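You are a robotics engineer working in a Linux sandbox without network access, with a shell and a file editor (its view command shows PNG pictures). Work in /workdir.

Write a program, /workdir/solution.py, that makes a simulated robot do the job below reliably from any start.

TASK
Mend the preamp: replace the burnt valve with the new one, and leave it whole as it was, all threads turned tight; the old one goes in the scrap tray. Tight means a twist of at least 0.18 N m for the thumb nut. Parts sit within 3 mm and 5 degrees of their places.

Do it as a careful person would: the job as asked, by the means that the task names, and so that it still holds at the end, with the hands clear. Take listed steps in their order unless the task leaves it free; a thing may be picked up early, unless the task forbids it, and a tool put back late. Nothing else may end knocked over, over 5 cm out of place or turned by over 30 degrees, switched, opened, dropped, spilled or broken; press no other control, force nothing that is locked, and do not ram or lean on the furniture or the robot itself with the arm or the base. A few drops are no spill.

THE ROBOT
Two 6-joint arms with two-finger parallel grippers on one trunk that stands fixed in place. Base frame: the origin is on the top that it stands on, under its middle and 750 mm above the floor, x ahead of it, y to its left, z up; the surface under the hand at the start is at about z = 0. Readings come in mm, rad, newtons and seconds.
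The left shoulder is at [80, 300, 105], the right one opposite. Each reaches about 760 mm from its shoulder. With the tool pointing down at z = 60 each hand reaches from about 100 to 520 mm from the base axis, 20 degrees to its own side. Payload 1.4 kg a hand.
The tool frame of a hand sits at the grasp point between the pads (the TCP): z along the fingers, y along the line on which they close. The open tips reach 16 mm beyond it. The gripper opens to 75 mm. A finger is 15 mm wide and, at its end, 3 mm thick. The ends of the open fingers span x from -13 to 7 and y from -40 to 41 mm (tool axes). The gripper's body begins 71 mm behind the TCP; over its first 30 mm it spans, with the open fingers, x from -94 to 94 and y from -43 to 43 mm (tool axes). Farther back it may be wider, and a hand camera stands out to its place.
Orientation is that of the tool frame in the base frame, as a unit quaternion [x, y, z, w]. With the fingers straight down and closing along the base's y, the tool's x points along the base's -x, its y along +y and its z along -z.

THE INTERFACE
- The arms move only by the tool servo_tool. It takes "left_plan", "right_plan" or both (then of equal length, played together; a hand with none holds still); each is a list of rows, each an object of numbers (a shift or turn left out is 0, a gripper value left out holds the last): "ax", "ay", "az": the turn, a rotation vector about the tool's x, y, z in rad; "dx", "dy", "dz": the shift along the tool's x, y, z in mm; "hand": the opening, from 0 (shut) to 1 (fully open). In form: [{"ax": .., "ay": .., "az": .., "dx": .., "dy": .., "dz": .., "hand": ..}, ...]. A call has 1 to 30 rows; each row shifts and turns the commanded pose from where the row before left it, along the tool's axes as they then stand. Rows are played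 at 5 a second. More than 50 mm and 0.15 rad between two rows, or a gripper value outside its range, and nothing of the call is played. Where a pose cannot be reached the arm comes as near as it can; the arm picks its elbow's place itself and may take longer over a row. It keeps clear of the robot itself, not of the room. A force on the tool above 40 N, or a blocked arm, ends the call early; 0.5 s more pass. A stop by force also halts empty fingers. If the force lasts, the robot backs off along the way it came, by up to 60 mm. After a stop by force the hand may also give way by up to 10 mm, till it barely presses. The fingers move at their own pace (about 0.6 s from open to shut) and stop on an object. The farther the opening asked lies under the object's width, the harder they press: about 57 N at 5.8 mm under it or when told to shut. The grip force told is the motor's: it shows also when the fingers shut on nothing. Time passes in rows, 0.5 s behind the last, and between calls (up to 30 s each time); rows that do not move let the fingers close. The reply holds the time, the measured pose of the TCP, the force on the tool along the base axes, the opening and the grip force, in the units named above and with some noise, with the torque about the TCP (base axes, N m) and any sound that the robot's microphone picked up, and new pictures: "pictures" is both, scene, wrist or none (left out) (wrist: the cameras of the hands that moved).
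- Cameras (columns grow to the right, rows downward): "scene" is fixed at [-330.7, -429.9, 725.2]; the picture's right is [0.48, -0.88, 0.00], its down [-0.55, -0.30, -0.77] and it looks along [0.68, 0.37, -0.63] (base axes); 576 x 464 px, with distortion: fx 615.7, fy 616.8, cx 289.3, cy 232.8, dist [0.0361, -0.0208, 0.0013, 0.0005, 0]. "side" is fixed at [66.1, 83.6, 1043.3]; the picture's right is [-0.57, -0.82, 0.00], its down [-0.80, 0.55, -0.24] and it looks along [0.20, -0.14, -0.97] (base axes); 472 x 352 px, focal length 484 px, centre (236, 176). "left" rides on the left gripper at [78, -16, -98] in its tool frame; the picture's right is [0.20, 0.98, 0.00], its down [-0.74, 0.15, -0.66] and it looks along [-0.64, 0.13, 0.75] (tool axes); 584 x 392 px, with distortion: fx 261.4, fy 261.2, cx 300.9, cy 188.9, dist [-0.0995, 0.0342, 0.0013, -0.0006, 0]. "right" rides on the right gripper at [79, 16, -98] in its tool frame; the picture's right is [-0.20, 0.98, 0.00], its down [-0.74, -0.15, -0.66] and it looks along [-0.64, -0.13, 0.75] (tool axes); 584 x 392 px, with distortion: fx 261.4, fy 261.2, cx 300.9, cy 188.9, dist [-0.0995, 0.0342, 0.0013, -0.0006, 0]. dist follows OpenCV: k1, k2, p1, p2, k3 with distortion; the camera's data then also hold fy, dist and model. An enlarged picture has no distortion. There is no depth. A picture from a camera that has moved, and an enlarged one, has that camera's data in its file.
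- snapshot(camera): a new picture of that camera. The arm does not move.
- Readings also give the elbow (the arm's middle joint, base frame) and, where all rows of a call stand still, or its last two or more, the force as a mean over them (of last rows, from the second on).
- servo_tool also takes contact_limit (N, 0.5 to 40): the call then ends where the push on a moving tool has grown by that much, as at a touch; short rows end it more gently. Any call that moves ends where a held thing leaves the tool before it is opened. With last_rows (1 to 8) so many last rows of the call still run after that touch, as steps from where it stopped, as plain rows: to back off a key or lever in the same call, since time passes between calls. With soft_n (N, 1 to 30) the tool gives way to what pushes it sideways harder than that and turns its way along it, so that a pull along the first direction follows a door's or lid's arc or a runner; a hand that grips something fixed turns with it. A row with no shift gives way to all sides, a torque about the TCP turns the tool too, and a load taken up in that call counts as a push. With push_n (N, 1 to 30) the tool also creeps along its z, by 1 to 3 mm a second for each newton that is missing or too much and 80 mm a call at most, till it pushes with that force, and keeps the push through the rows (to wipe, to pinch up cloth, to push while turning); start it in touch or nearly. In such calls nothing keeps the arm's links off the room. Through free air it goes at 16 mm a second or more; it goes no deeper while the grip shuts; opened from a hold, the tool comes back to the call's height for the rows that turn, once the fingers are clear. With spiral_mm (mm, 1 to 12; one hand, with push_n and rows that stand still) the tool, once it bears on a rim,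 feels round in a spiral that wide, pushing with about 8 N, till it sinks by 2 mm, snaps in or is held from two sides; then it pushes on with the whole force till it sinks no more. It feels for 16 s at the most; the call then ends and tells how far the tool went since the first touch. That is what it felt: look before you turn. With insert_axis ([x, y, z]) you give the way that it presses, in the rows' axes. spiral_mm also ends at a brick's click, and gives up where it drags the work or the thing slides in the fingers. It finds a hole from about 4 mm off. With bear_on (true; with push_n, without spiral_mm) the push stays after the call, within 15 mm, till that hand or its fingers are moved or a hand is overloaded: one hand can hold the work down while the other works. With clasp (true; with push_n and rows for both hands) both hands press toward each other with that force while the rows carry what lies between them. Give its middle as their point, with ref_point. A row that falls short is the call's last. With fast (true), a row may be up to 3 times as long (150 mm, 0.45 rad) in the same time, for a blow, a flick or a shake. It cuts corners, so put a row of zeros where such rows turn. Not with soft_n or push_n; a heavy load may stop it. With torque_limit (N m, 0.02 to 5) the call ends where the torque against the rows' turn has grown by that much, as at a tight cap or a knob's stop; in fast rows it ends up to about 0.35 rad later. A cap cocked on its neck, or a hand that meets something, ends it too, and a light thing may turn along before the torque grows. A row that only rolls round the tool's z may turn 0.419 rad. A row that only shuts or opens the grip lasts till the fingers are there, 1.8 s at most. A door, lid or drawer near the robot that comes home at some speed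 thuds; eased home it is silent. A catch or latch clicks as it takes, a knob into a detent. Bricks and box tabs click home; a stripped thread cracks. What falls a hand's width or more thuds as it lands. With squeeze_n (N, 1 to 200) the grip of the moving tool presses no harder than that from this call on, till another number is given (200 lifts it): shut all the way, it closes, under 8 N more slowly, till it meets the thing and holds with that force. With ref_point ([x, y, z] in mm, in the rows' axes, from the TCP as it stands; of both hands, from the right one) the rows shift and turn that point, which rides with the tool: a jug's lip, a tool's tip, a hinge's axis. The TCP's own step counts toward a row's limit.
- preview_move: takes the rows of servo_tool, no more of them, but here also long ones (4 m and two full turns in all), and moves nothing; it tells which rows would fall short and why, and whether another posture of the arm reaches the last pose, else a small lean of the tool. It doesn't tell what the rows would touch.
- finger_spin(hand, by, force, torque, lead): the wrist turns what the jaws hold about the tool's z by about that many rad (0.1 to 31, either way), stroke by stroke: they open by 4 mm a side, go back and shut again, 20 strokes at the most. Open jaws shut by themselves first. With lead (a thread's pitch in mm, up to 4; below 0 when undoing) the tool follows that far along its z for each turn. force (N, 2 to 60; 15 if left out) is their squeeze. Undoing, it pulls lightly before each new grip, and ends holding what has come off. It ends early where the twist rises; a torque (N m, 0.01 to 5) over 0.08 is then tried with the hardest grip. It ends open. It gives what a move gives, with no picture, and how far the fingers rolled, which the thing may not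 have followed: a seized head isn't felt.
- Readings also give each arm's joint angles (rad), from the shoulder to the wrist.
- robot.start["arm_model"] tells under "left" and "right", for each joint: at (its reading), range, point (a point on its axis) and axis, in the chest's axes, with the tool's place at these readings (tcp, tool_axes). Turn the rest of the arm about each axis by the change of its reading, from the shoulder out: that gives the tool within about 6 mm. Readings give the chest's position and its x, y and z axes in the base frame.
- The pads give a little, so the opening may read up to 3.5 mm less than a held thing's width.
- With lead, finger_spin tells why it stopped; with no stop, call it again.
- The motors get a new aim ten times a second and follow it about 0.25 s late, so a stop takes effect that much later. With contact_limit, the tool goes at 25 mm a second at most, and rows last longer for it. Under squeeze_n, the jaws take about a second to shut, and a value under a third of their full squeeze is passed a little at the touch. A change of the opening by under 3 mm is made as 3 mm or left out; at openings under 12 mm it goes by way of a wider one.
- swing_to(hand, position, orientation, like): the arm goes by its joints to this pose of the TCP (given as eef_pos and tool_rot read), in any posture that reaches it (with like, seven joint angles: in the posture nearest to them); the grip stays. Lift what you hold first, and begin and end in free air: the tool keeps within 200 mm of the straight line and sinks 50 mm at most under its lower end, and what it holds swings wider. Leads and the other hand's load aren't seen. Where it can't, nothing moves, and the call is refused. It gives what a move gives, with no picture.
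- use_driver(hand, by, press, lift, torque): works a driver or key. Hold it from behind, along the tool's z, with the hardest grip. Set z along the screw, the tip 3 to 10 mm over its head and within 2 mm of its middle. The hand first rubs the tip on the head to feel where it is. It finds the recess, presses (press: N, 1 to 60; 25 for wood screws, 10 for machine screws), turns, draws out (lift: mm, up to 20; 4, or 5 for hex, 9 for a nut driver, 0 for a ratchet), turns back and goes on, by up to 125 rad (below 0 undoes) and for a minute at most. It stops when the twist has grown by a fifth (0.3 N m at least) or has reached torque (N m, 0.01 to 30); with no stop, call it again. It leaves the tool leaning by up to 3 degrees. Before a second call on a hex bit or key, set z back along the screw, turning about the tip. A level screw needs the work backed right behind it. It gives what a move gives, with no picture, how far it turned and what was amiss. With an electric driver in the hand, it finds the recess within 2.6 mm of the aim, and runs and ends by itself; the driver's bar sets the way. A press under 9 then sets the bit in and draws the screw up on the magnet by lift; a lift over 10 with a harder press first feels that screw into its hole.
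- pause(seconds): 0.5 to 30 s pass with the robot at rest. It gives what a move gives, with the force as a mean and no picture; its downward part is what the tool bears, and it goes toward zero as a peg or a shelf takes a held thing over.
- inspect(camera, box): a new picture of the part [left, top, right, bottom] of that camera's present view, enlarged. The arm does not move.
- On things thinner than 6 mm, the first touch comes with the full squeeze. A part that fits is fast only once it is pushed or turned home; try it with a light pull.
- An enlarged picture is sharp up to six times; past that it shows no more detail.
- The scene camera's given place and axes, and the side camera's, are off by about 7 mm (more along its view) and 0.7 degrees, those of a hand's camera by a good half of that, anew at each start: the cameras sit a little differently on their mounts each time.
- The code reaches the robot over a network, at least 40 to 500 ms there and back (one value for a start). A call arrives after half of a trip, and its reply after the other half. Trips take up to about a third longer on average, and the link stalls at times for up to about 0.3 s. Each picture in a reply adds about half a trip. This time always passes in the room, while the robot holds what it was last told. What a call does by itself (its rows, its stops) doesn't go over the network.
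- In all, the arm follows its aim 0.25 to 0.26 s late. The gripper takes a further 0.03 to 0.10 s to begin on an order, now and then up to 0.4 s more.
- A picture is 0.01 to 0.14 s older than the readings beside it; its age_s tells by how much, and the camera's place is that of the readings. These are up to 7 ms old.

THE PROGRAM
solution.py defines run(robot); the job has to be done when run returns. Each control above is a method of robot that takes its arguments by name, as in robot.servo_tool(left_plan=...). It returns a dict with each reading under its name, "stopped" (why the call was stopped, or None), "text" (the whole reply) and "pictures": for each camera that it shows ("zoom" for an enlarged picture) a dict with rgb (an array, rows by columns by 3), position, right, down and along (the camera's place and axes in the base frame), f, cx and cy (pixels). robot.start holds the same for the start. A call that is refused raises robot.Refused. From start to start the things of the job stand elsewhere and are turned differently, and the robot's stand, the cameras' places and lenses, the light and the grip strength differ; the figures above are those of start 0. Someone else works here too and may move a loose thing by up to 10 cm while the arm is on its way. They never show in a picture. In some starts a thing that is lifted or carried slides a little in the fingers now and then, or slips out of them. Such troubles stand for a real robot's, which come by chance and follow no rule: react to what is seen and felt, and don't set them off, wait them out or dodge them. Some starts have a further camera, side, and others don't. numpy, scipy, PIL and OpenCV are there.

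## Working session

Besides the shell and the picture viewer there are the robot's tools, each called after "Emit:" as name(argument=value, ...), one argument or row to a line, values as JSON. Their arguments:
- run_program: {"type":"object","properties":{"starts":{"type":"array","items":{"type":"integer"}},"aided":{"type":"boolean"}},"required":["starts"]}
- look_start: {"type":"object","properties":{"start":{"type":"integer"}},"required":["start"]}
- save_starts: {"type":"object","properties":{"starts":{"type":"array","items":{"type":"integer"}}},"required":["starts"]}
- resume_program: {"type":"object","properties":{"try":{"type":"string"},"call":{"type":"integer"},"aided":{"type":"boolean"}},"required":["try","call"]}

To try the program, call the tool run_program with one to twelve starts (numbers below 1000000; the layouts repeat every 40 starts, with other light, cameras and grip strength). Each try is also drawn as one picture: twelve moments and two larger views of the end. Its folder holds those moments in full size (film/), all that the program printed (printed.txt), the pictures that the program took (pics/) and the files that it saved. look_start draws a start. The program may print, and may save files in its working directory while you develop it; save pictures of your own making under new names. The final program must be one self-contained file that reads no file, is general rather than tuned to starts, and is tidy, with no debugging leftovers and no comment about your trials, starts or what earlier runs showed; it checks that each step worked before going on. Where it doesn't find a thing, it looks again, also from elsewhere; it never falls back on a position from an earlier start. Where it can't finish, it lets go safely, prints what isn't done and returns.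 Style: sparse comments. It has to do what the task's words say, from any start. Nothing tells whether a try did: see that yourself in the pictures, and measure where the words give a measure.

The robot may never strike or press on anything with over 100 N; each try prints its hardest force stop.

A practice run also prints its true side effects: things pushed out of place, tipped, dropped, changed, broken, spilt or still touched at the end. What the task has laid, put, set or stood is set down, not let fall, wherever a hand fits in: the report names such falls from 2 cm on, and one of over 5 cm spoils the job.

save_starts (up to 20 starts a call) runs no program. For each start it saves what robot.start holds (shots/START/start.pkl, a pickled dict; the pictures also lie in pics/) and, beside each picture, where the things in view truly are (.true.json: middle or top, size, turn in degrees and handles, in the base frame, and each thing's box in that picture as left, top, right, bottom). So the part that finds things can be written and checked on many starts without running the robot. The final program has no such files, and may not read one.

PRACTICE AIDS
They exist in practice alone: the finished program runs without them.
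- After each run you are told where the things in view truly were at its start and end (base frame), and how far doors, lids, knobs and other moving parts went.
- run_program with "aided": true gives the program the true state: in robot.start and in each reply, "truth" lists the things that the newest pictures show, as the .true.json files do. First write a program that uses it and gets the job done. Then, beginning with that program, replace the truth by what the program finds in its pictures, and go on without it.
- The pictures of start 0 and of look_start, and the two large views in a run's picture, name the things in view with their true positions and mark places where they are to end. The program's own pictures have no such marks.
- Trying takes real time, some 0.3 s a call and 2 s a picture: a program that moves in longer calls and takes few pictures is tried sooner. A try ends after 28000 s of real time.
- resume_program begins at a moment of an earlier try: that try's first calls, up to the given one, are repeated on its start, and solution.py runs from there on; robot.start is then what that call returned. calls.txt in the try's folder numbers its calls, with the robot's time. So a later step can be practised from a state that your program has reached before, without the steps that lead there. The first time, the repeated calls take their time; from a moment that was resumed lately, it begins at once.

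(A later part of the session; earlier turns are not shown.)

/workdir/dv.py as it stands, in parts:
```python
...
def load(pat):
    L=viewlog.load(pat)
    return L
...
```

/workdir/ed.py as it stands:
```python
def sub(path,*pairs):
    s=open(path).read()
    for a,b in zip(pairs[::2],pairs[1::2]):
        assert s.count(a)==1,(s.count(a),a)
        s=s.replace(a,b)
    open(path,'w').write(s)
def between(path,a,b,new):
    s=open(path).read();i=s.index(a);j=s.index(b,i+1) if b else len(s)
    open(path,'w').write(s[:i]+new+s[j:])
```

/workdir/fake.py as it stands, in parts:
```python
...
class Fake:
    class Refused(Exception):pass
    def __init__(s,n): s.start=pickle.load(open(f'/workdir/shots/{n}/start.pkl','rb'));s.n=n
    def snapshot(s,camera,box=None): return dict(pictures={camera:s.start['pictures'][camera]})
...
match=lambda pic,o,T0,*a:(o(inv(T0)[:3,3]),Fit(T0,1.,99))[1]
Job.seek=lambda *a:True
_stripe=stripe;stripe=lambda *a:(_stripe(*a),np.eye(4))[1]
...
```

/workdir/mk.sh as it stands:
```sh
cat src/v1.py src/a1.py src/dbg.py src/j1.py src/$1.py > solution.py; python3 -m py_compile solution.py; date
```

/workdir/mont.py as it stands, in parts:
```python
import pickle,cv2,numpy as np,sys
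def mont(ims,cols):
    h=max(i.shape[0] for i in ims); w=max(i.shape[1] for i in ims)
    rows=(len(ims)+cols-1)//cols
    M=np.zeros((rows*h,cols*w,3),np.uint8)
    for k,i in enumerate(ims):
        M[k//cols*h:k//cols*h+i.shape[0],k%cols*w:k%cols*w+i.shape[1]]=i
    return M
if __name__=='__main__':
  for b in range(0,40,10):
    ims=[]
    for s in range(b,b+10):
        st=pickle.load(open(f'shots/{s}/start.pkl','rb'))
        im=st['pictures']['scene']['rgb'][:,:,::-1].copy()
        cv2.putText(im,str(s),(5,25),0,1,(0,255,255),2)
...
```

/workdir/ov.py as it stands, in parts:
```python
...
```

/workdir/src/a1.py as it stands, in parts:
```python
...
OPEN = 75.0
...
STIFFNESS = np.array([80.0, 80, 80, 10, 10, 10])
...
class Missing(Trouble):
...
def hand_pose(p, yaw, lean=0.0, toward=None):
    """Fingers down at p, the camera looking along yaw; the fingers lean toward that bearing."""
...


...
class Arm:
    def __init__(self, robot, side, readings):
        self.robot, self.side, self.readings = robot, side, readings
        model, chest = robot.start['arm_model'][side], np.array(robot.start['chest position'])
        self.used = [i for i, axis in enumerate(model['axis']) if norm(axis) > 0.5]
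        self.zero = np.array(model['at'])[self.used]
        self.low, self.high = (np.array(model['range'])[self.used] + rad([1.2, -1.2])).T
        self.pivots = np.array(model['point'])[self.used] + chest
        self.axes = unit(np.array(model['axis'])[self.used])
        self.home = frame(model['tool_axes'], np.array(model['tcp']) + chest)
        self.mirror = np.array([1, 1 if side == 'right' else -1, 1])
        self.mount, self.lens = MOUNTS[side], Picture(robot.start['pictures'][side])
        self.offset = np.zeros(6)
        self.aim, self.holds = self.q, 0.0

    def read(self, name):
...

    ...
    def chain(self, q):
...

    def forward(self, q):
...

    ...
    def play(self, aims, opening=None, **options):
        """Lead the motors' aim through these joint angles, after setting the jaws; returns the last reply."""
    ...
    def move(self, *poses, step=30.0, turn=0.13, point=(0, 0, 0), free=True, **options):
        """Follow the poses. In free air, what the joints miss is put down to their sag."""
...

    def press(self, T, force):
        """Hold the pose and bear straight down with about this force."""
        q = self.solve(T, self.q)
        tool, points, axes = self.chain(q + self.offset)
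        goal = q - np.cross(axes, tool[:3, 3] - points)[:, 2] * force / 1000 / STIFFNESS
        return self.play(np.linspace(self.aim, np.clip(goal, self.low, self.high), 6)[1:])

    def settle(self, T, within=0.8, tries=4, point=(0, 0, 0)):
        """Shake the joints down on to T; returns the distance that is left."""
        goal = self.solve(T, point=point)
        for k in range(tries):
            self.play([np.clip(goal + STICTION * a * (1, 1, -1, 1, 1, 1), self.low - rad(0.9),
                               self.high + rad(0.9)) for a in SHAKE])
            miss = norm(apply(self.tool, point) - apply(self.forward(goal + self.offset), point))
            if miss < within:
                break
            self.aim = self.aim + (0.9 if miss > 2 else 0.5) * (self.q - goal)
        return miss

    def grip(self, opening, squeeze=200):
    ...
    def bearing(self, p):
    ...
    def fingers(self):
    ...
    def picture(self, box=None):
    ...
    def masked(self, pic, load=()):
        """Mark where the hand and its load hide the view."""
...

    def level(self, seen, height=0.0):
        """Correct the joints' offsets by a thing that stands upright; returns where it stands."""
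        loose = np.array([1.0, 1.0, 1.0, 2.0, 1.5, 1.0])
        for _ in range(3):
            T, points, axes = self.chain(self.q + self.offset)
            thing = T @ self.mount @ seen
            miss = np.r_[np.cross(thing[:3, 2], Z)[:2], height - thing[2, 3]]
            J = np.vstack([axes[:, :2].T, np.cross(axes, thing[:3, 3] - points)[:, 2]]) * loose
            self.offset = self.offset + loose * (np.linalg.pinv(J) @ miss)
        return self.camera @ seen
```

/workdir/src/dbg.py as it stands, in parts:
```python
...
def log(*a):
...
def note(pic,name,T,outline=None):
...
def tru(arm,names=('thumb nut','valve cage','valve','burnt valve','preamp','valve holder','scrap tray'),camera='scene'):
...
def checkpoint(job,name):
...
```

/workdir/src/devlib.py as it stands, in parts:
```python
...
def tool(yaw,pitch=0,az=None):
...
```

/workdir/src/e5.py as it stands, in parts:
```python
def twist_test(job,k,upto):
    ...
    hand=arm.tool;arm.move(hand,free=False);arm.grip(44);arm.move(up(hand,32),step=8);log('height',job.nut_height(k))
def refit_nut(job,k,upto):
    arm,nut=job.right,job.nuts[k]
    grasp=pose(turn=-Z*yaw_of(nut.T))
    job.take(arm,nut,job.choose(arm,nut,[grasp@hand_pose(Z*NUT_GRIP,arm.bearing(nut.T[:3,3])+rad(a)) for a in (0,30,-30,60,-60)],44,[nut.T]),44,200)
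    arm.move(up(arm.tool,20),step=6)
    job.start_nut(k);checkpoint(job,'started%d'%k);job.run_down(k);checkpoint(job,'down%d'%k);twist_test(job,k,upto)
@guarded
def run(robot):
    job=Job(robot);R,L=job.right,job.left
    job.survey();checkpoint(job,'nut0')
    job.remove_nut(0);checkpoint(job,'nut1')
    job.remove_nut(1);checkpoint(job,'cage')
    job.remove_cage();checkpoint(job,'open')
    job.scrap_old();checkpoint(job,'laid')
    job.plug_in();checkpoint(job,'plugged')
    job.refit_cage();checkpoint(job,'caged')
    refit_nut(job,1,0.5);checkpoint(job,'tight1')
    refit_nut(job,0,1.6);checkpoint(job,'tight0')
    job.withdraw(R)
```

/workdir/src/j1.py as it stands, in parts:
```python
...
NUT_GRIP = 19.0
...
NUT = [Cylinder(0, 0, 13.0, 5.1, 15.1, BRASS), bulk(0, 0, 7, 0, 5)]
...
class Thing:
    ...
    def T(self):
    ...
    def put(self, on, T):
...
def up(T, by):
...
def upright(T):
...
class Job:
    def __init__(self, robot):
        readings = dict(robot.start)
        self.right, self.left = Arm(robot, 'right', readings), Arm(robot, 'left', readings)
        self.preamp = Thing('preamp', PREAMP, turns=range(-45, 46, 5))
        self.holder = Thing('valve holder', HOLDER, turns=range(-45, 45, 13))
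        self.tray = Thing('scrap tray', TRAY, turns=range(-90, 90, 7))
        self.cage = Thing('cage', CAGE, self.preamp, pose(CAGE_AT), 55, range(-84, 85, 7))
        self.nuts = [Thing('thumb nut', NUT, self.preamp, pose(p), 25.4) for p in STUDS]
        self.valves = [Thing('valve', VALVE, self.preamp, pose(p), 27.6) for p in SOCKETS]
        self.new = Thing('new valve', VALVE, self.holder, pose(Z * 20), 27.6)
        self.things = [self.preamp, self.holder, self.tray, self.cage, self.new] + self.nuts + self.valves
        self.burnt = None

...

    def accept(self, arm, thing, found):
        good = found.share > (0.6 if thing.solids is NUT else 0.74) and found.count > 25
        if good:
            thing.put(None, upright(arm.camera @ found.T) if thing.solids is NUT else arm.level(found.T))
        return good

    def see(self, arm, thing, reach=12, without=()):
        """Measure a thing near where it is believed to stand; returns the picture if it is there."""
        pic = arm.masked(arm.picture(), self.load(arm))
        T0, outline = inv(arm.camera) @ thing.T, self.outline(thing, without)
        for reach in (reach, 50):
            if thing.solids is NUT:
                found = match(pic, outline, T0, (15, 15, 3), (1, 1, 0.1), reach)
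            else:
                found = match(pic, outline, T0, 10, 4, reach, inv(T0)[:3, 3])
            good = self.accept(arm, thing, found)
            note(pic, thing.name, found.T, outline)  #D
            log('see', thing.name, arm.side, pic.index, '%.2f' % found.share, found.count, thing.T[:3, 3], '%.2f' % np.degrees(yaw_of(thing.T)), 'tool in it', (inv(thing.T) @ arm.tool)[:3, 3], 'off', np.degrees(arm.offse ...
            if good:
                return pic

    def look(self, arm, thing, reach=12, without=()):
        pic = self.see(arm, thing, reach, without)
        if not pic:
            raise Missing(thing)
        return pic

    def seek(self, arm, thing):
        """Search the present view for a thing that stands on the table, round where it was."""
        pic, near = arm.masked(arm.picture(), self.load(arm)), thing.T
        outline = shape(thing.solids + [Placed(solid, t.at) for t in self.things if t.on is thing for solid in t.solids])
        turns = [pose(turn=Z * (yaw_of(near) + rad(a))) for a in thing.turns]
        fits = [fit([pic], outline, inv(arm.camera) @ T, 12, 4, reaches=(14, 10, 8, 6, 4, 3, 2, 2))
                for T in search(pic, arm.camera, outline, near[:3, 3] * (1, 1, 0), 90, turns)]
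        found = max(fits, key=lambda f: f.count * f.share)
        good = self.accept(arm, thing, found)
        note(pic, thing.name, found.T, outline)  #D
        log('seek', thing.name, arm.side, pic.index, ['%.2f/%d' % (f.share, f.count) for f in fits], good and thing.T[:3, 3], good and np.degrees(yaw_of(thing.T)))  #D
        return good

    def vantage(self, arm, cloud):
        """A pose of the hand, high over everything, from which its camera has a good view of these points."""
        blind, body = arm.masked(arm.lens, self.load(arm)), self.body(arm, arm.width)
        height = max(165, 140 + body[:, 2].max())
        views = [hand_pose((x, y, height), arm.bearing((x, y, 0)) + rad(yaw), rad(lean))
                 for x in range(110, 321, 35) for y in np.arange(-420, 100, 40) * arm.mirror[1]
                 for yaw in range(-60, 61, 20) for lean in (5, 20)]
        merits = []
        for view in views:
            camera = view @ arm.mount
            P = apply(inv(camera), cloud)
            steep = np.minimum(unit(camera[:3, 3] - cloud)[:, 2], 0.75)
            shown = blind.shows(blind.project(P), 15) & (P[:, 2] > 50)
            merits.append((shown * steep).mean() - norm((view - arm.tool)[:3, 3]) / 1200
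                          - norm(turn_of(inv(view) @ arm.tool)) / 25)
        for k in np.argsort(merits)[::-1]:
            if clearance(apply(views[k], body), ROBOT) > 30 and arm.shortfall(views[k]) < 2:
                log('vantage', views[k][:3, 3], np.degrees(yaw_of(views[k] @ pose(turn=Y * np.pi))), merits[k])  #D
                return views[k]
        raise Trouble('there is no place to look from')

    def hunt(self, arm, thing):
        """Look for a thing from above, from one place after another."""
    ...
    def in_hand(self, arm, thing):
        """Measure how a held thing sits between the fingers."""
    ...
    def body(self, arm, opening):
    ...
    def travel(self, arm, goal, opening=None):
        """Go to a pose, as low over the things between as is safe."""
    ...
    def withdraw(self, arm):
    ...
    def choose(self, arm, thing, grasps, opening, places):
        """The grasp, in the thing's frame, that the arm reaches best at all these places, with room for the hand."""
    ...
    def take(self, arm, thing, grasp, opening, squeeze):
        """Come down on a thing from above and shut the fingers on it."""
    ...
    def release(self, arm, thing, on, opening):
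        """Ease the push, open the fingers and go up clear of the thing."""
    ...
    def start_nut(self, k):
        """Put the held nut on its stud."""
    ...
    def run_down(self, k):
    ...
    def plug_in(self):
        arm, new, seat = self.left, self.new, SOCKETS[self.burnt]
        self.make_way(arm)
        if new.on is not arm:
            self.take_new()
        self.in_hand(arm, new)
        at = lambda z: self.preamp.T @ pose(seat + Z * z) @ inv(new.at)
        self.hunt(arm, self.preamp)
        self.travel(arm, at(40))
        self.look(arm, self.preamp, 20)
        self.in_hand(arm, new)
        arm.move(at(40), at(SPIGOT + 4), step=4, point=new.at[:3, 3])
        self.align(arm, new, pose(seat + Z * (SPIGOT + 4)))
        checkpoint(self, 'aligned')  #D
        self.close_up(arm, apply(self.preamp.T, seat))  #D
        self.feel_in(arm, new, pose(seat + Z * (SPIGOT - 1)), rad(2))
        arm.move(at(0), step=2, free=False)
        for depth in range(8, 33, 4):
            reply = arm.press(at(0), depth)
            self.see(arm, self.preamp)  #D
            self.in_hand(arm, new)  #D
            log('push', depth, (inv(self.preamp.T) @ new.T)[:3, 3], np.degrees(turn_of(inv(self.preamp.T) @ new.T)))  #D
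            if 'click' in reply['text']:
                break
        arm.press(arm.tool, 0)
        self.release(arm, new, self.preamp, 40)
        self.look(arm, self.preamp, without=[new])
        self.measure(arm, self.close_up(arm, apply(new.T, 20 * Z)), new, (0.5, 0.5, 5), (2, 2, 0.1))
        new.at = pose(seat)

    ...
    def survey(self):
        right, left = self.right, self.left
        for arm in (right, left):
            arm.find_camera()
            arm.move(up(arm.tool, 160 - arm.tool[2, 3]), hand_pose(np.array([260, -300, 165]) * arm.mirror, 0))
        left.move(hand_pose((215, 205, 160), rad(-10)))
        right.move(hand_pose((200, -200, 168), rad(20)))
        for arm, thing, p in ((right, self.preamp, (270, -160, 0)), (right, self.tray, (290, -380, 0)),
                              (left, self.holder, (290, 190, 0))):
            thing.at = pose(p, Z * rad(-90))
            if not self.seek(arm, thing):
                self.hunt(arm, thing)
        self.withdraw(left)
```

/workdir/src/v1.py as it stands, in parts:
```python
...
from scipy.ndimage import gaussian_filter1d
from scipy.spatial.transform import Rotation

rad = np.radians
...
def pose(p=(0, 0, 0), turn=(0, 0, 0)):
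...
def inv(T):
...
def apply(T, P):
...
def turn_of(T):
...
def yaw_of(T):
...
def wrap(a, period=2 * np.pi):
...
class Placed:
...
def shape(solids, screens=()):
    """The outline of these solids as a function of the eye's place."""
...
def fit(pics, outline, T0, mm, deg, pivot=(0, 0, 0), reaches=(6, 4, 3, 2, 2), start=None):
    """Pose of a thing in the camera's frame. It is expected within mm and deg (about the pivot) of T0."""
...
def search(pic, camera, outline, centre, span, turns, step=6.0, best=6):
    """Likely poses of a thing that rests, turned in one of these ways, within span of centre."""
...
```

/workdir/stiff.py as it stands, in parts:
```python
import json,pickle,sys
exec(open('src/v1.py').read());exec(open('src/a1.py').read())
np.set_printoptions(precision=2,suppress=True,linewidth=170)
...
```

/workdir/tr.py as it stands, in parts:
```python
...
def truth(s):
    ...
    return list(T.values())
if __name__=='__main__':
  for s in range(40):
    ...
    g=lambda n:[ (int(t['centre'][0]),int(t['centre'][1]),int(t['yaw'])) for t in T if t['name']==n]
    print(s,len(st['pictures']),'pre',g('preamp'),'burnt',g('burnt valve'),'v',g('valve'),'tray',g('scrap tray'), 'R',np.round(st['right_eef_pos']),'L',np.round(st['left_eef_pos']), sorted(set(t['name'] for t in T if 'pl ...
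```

```bash
cd /workdir; sed -n '215,227p' runs/013_start22/calls.txt; grep -E '^  22[14] ' runs/013_start22/log.txt | cut -c1-250; python3 stiff.py 013_start22 left 203 225; python3 ov.py 3 0.75 013_start22:65,69 013_start2:44,45 013_start22:46,47
```

```text
215 420.7 s servo_tool
216 420.9 s snapshot
217 421.4 s inspect
218 423.4 s servo_tool
219 423.7 s snapshot
220 424.3 s inspect
221 426.2 s servo_tool
222 427.0 s snapshot
223 427.5 s inspect
224 429.5 s servo_tool
225 431.3 s servo_tool
226 432.5 s servo_tool
227 436.3 s servo_tool
  221 left_=5 t 426.2 rt 1052 [ 272.2 -135.7   96.2] F [ 0.3 -0.7 31.9] T [-0.05 -0.07 -0.05] w 27.2 31.7 lag [ 0.2  9.9  9.4 15.7 -0.7  0.1]  
  224 left_=5 t 429.5 rt 1065 [ 288.2 -162.7  265.8] F [-0.2  1.   1. ] T [ 0.14  0.12 -0.01] w 27.2 31.4 lag [ 0.2 17.9 -5.8 22.1 -0.5  0.1]  ['heard: pop']
203 tau [ 0.42  2.99  1.78  0.08 -0.2   0.08] K*lag [-0.04  3.76  2.9   0.59 -0.08  0.02]
206 tau [ 0.23  5.64  4.54  1.35 -0.13  0.04] K*lag [ 0.06  5.21  4.57  0.93 -0.    0.09]
209 tau [ 0.    6.9   5.02  1.14 -0.08  0.02] K*lag [ 0.07  7.25  6.05  1.21 -0.08 -0.07]
212 tau [ 0.25  8.34  5.62  0.98 -0.2   0.04] K*lag [ 0.16  9.01  7.34  1.6  -0.1  -0.08]
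215 tau [ 0.4  10.01  7.08  1.57 -0.29 -0.03] K*lag [ 0.19 10.25  8.68  1.91 -0.11 -0.04]
218 tau [ 0.25 12.12  9.31  2.47 -0.38  0.09] K*lag [ 0.13 11.89 10.25  2.44 -0.12  0.02]
221 tau [-0.07 14.3  10.49  2.46 -0.25  0.08] K*lag [ 0.31 13.82 13.13  2.75 -0.13  0.01]
224 tau [ 0.13  0.44  0.14 -0.14 -0.02 -0.01] K*lag [ 0.32 24.96 -8.08  3.85 -0.09  0.02]
225 tau [-0.16  0.41  0.96  0.53  0.06 -0.07] K*lag [  0.16  30.92 -24.47   5.08  -0.03   0.02]
```

View /workdir/v/a.png

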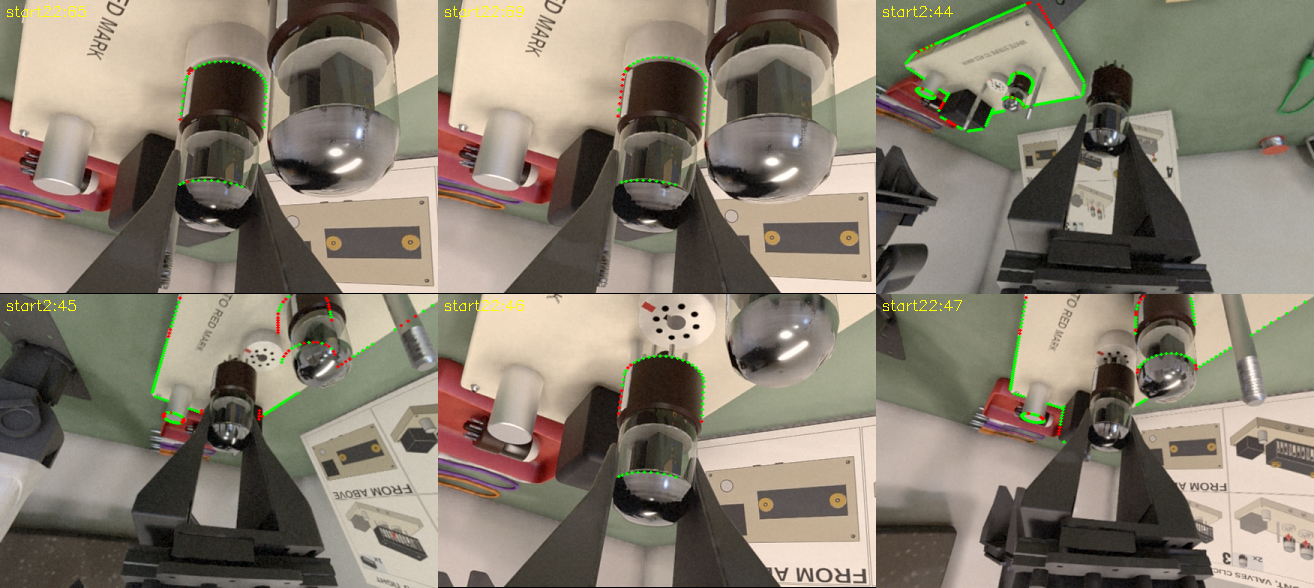

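```bash
cd /workdir; cat > slam.py <<'E'
from dv import *
exec(open('src/a1.py').read())
from scipy.optimize import least_squares
from tr import truth
class R: pass
def obs(run,side):
    n=int(run.split('start')[1])%40;r=R();r.start=pickle.load(open(f'shots/{n}/start.pkl','rb'));arm=Arm(r,side,dict(r.start));O=[]
    good={}
    for l in open(f'runs/{run}/log.txt'):
        w=l.replace('valve holder','holder').replace('scrap tray','tray').split()
        if w and w[0]=='see' and w[1] in('preamp','holder','tray') and float(w[4])>.78 and int(w[5])>60: good[int(w[3])]=w[1]
        if w and w[0]=='seek' and 'False' not in l: good[int(w[3])]=w[1]
    for i,e in enumerate(load(run)):
        if e['side']==side and i in good: O.append((good[i],e['q'],e['mount']@list(e['fits'].values())[0][0],i))
    return arm,O,n
def solve(arm,O,sig=(1.5,1,1,3,3,3)):
    names=sorted({o[0] for o in O});x0=[0]*6
    for n in names:
        o=[o for o in O if o[0]==n][0];T=arm.forward(o[1])@o[2];x0+=[T[0,3],T[1,3],np.degrees(yaw_of(T))]
    def res(x,raw=False):
        out=[]
        for n,q,S,i in O:
            k=6+3*names.index(n);P=pose((x[k],x[k+1],0),Z*rad(x[k+2]));tool=arm.forward(q+rad(x[:6]));seen=P@inv(S)
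            out.append(np.r_[(tool-seen)[:3,3],np.degrees(turn_of(tool@inv(seen)))])
        out=np.array(out)
        return out if raw else np.r_[(out/[1.5,1.5,1.5,.5,.5,.3]).ravel(),x[:6]/sig]
    x=least_squares(res,x0).x;return x,res(x,True),names
if __name__=='__main__':
  for run in sys.argv[1:]:
    for side in('right','left'):
        arm,O,n=obs(run,side)
        if len(O)<2:continue
        O=[o for k,o in enumerate(O) if k==0 or np.abs(o[1]-O[k-1][1]).max()>.05]
        x,r,names=solve(arm,O)
        t=[t for t in truth(n) if t['name']=='preamp'][0];k=6+3*names.index('preamp') if 'preamp' in names else 0
        print(run,side,len(O),'off',x[:6],'rms',r.std(0),'preamp err',x[k:k+3]-[*t['centre'][:2],t['yaw']])
        if side=='left':
            for m in range(1,len(O)): print('    first',m+1,O[m][0],solve(arm,O[:m+1])[0][:6])
E
python3 slam.py 012_start8 013_start22 013_start2
```

```text
012_start8 right 11 off [ 0.    0.2  -0.18 -2.09 -1.4   1.23] rms [0.32 0.37 0.46 0.21 0.32 0.05] preamp err [9.21 4.05 0.19]
012_start8 left 10 off [-0.    1.24 -0.86 -0.88  0.51  0.92] rms [0.97 1.04 1.05 0.55 0.47 0.11] preamp err [ 7.39 -4.95 -1.46]
    first 2 holder [-0.   -0.14  0.01 -1.41  0.85  2.18]
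    first 3 holder [ 0.   -0.17  0.07 -1.42  0.66  2.66]
    first 4 holder [ 0.   -0.32  0.21 -1.46  0.5   2.4 ]
    first 5 preamp [-0.    1.07 -0.71 -1.37  0.4   1.36]
    first 6 preamp [ 0.    1.23 -0.83 -1.22  0.44  1.36]
    first 7 preamp [ 0.    1.26 -0.87 -1.1   0.49  1.22]
    first 8 preamp [-0.    1.29 -0.89 -0.99  0.53  1.11]
    first 9 preamp [-0.    1.23 -0.86 -0.94  0.52  0.98]
    first 10 preamp [-0.    1.24 -0.86 -0.88  0.51  0.92]
013_start22 right 11 off [ 0.    0.33  0.12  0.16 -0.17 -1.32] rms [0.82 0.67 0.74 0.21 0.34 0.12] preamp err [-0.87  0.3   0.56]
013_start22 left 7 off [-0.    0.9  -0.91 -3.53  0.12  0.38] rms [0.94 0.53 0.81 0.53 0.39 0.41] preamp err [17.83 -5.63  0.08]
    first 2 holder [-0.   -0.08 -0.31 -3.45 -0.13  0.82]
    first 3 holder [ 0.   -0.27 -0.06 -3.73 -0.16  0.33]
    first 4 preamp [ 0.   -0.15 -0.13 -3.6  -0.21  0.09]
    first 5 preamp [ 0.    0.78 -0.79 -3.68 -0.02  0.28]
    first 6 preamp [-0.    0.95 -0.93 -3.6   0.1   0.37]
    first 7 preamp [-0.    0.9  -0.91 -3.53  0.12  0.38]
013_start2 right 11 off [ 0.    0.46 -0.04  0.48  0.12 -0.65] rms [0.6  0.59 0.58 0.3  0.3  0.14] preamp err [-1.05  1.59  0.06]
013_start2 left 5 off [ 0.    0.02 -0.72 -3.82  2.92  5.33] rms [3.39 0.32 1.47 0.15 1.16 0.1 ] preamp err [17.07  3.96 -0.45]
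    first 2 holder [ 0.    0.17 -1.11 -2.99  2.37  5.27]
    first 3 holder [ 0.    0.18 -0.92 -3.41  2.66  5.38]
    first 4 holder [-0.    0.12 -0.78 -3.62  2.8   5.17]
    first 5 preamp [ 0.    0.02 -0.72 -3.82  2.92  5.33]
```

```bash
cd /workdir; for s in 8 2 22; do grep TRUTH runs/011_start$s/log.txt | tail -1 | grep -o "('thumb nut[^)]*)" | tr '\n' ' '; echo; done
python3 - <<'E'
from ed import *
A,J='src/a1.py','src/j1.py'
sub('src/v1.py',"from scipy.spatial","from scipy.optimize import least_squares\nfrom scipy.spatial")
between(A,"    def press(self","    def settle",'''    def press(self, T, force):
        """Hold the pose, bear straight down with about this force and ease off again."""
        q = self.solve(T, self.q)
        tool, points, axes = self.chain(q + self.offset)
        push = -np.cross(axes, tool[:3, 3] - points)[:, 2] * force / 1000 / STIFFNESS
        shares = (0, 0.2, 0.4, 0.55, 0.7, 0.8, 0.9, 1, 1, 1, 1, 0.8, 0.6, 0.4, 0.2, 0.1)
        return self.play([np.clip(q + push * share, self.low, self.high) for share in shares])

''')
sub(A,"self.aim, self.holds = self.q, 0.0","self.aim, self.holds, self.sightings = self.q, 0.0, []",
"    def level(self, seen, height=0.0):",'''    def calibrate(self, name, seen):
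        """Find the joints' offsets that make all views of the things on the table agree."""
        if any(name == known and np.abs(q - self.q).max() < 0.08 for known, q, _ in self.sightings[-1:]):
            return
        self.sightings = self.sightings[-13:] + [(name, self.q, self.mount @ seen)]

        def misses(degrees):
            out, before = [degrees / (1, 1, 1, 4, 4, 4)], {}
            for known, q, S in self.sightings:
                tool = self.forward(q + rad(degrees))
                yaw = yaw_of(tool @ S)
                p = tool[:3, 3] - apply(pose(turn=Z * yaw), inv(S)[:3, 3])
                out.append(np.r_[(tool @ S)[:2, 2] / rad(0.8), p[2] / 2])
                if known in before:
                    out.append(np.r_[(p - before[known][0])[:2] / 2.5, wrap(yaw - before[known][1], np.pi / 2) / rad(0.6)])
                before[known] = p, yaw
            return np.concatenate(out)

        rough = least_squares(misses, np.degrees(self.offset), loss='soft_l1', max_nfev=8).x
        self.offset = rad(least_squares(misses, rough, loss='cauchy', f_scale=2, max_nfev=6).x)

    def level(self, seen, height=0.0):''')
between(J,"    def accept(self","    def vantage",'''    def accept(self, arm, thing, found):
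        if found.share < (0.6 if thing.solids is NUT else 0.74) or found.count < 25:
            return False
        if thing in (self.preamp, self.holder, self.tray) and found.count > 60:
            arm.calibrate(thing.name, found.T)
        thing.put(None, upright(arm.camera @ found.T) if thing.solids is NUT else arm.level(found.T))
        return True

    def scan(self, arm, pic, outline, near, turns, span):
        """The best fit of an outline among the poses round that one."""
        turns = [pose(turn=Z * (yaw_of(near) + rad(a))) for a in turns]
        fits = [fit([pic], outline, inv(arm.camera) @ T, 12, 4, reaches=(14, 10, 8, 6, 4, 3, 2, 2))
                for T in search(pic, arm.camera, outline, near[:3, 3] * (1, 1, 0), span, turns)]
        log('scan', ['%.2f/%d' % (f.share, f.count) for f in fits])  #D
        return max(fits, key=lambda f: f.count * f.share)

    def see(self, arm, thing, reach=12, without=()):
        """Measure a thing near where it is believed to stand; returns the picture if it is there."""
        pic = arm.masked(arm.picture(), self.load(arm))
        T0, outline = inv(arm.camera) @ thing.T, self.outline(thing, without)
        if thing.solids is NUT:
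            found = match(pic, outline, T0, (15, 15, 3), (1, 1, 0.1), reach)
        else:
            found = match(pic, outline, T0, 10, 4, reach, inv(T0)[:3, 3])
        good = self.accept(arm, thing, found)
        if not good:
            log('poor', '%.2f' % found.share, found.count)  #D
            found = self.scan(arm, pic, outline, thing.T, [a for a in thing.turns if abs(a) < 8], 0)
            good = found.count > 45 and self.accept(arm, thing, found)
        note(pic, thing.name, found.T, outline)  #D
        log('see', thing.name, arm.side, pic.index, '%.2f' % found.share, found.count, thing.T[:3, 3], '%.2f' % np.degrees(yaw_of(thing.T)), 'tool in it', (inv(thing.T) @ arm.tool)[:3, 3], 'off', np.degrees(arm.offset))  #D
        return pic if good else None

    def look(self, arm, thing, reach=12, without=()):
        pic = self.see(arm, thing, reach, without)
        if not pic:
            raise Missing(thing)
        return pic

    def seek(self, arm, thing):
        """Search the present view for a thing that stands on the table, round where it was."""
        pic = arm.masked(arm.picture(), self.load(arm))
        outline = shape(thing.solids + [Placed(solid, t.at) for t in self.things if t.on is thing for solid in t.solids])
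        found = self.scan(arm, pic, outline, thing.T, thing.turns, 90)
        good = self.accept(arm, thing, found)
        note(pic, thing.name, found.T, outline)  #D
        log('seek', thing.name, arm.side, pic.index, good and thing.T[:3, 3], good and np.degrees(yaw_of(thing.T)), 'off', np.degrees(arm.offset))  #D
        return good

''')
sub(J,"turns=range(-45, 45, 13)","turns=range(-39, 45, 13)","turns=range(-90, 90, 7)","turns=range(-91, 90, 7)")
between(J,"        for depth in range(8, 33, 4):","        self.release(arm, new",'''        for force in (25, 29, 33, 36):
            self.see(arm, self.preamp)
            reply = arm.press(at(0), force)
            if 'snap' in reply['text'] or 'click' in reply['text']:
                break
        self.see(arm, self.preamp)  #D
        self.in_hand(arm, new)  #D
        log('push', force, (inv(self.preamp.T) @ new.T)[:3, 3], np.degrees(turn_of(inv(self.preamp.T) @ new.T)))  #D
''')
sub(J,"        self.withdraw(left)\n","""        self.travel(left, pose(self.holder.T[:3, 3]) @ hand_pose((-30, 80, 150), rad(-45), rad(15)))
        self.see(left, self.holder, 30)
        self.withdraw(left)
""")
# a first, plain recovery
open(J,'a').write('''
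    def back_off(self, arm):
        """Go straight up, clear of everything."""
        arm.move(arm.tool, free=False)
        if not arm.holds:
            arm.grip(max(44, min(OPEN, arm.width + 18)))
        lowest = apply(arm.tool, self.body(arm, arm.width))[:, 2].min()
        arm.move(up(arm.tool, np.clip(140 - lowest, 1, 110)), step=8)

    def recover(self, arm, thing):
        """Find a thing that has slipped out of the fingers."""
        log('SLIP', thing.name, thing.T[:3, 3])  #D
        thing.put(None, upright(up(thing.T, -thing.T[2, 3])))
        self.back_off(arm)
        tru(arm, camera=arm.side)  #D
        self.hunt(arm, thing)

    def attempt(self, arm, step, *details):
        """Do a step; after a trouble, get clear, look again and go on from where things stand."""
        for tries in range(4, -1, -1):
            try:
                return step(*details)
            except Trouble as trouble:
                log('TROUBLE', repr(trouble))  #D
                if not tries:
                    raise
                if isinstance(trouble, Slipped):
                    self.recover(arm, self.load(arm)[0])
                    continue
                self.back_off(arm)
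                if isinstance(trouble, Missing):
                    self.hunt(arm, trouble.thing)
''')
between('src/e5.py',"def refit_nut",None,'''def refit_nut(job,k,upto):
    arm,nut=job.right,job.nuts[k]
    if nut.on is None:
        grasp=pose(turn=-Z*yaw_of(nut.T))
        job.take(arm,nut,job.choose(arm,nut,[grasp@hand_pose(Z*NUT_GRIP,arm.bearing(nut.T[:3,3])+rad(a)) for a in (0,30,-30,60,-60)],44,[nut.T]),44,200)
        arm.move(up(arm.tool,20),step=6)
    job.start_nut(k);checkpoint(job,'started%d'%k);job.run_down(k);checkpoint(job,'down%d'%k);twist_test(job,k,upto)
@guarded
def run(robot):
    job=Job(robot);R,L=job.right,job.left
    job.survey();checkpoint(job,'nut0')
    job.attempt(R,job.remove_nut,0);checkpoint(job,'nut1')
    job.attempt(R,job.remove_nut,1);checkpoint(job,'cage')
    job.attempt(R,job.remove_cage);checkpoint(job,'open')
    job.attempt(R,job.scrap_old);checkpoint(job,'laid')
    job.attempt(L,job.plug_in);checkpoint(job,'plugged')
    job.attempt(R,job.refit_cage);checkpoint(job,'caged')
    job.attempt(R,refit_nut,job,1,0.5);checkpoint(job,'tight1')
    job.attempt(R,refit_nut,job,0,1.6);checkpoint(job,'tight0')
    job.withdraw(R)
''')
sub('fake.py',"Job.seek=","Arm.calibrate=lambda *a:0\nJob.seek=")
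E
sh mk.sh e5; SHOW=TROUBLE python3 fake.py 8 | cut -c1-200
cat > t_cal.py <<'E'
from slam import *
import time
for run in('013_start2','012_start8'):
  for side in('left','right'):
    arm,O,n=obs(run,side);arm.mount=np.eye(4);t=time.time()
    for k,(name,q,S,i) in enumerate(O):
        qq=arm.read('joint angles');qq[arm.used]=q;arm.readings[side+'_joint angles']=qq
        m=len(arm.sightings);last=arm.offset.copy();arm.calibrate(name,S)
        if (last!=arm.offset).any() and side=='left' or k==len(O)-1: print(run,side,name,np.degrees(arm.offset),arm.level(S)[:2,3],'%.1f s'%(time.time()-t))
E
python3 t_cal.py
```

```text
('thumb nut', [108.0, -100.0, 8.0], -109.0, 0) ('thumb nut', [186.0, 42.0, 8.0], -126.0, 0) 
('thumb nut', [138.0, -91.0, 8.0], 169.0, 0) ('thumb nut', [204.0, 79.0, 8.0], 114.0, 180) 
('thumb nut', [184.0, 48.0, 13.0], -154.0, 59) ('thumb nut', [204.0, 37.0, 8.0], -129.0, 0) 
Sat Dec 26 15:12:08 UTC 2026
-- 8 [ 275. -154.] -88.0
cpu 17 s, robot 390 s
013_start2 left holder [ 0.   -0.51 -0.64 -1.47  1.4  -0.05] [270.11 180.97] 0.0 s
013_start2 left holder [ 0.01 -0.35 -0.74 -2.61  1.84  3.5 ] [293.75 178.57] 0.1 s
013_start2 left holder [ 0.02 -0.11 -0.69 -3.57  2.67  4.56] [291.5  180.67] 0.1 s
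013_start2 left holder [ 0.02 -0.06 -0.64 -3.74  2.81  4.48] [293.1  181.38] 0.1 s
013_start2 left preamp [ 0.02 -0.09 -0.61 -4.08  2.99  4.96] [ 319.   -141.67] 0.2 s
013_start2 right tray [ 0.01  0.66 -0.29  0.44  0.15  0.07] [ 307.88 -371.45] 0.7 s
012_start8 left holder [ 0.   -0.08 -0.09 -1.16  0.83 -0.01] [310.6  224.99] 0.0 s
012_start8 left holder [ 0.   -0.09 -0.02 -1.42  0.82  2.  ] [310.47 225.23] 0.0 s
012_start8 left holder [ 0.   -0.11  0.02 -1.42  0.71  2.73] [310.28 224.49] 0.1 s
012_start8 left holder [ 0.   -0.14  0.06 -1.51  0.54  2.5 ] [310.35 225.3 ] 0.1 s
012_start8 left preamp [-0.    0.58 -0.38 -1.31  0.45  1.55] [ 281.99 -157.05] 0.2 s
012_start8 left preamp [-0.    1.14 -0.77 -1.2   0.48  1.56] [ 282.56 -156.86] 0.3 s
012_start8 left preamp [-0.    1.23 -0.84 -1.04  0.5   1.26] [ 283.7  -156.05] 0.4 s
012_start8 left preamp [-0.    1.2  -0.82 -0.92  0.5   1.1 ] [ 281.84 -156.31] 0.4 s
012_start8 left preamp [-0.    1.13 -0.78 -0.84  0.49  0.99] [ 281.73 -156.01] 0.5 s
012_start8 left preamp [-0.    1.09 -0.75 -0.8   0.49  0.91] [ 281.05 -157.86] 0.7 s
012_start8 left preamp [-0.    1.1  -0.76 -0.75  0.46  0.83] [ 281.57 -156.21] 0.8 s
012_start8 right tray [ 0.    0.55 -0.58 -2.09 -1.39  1.62] [ 313.25 -362.86] 0.8 s
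```

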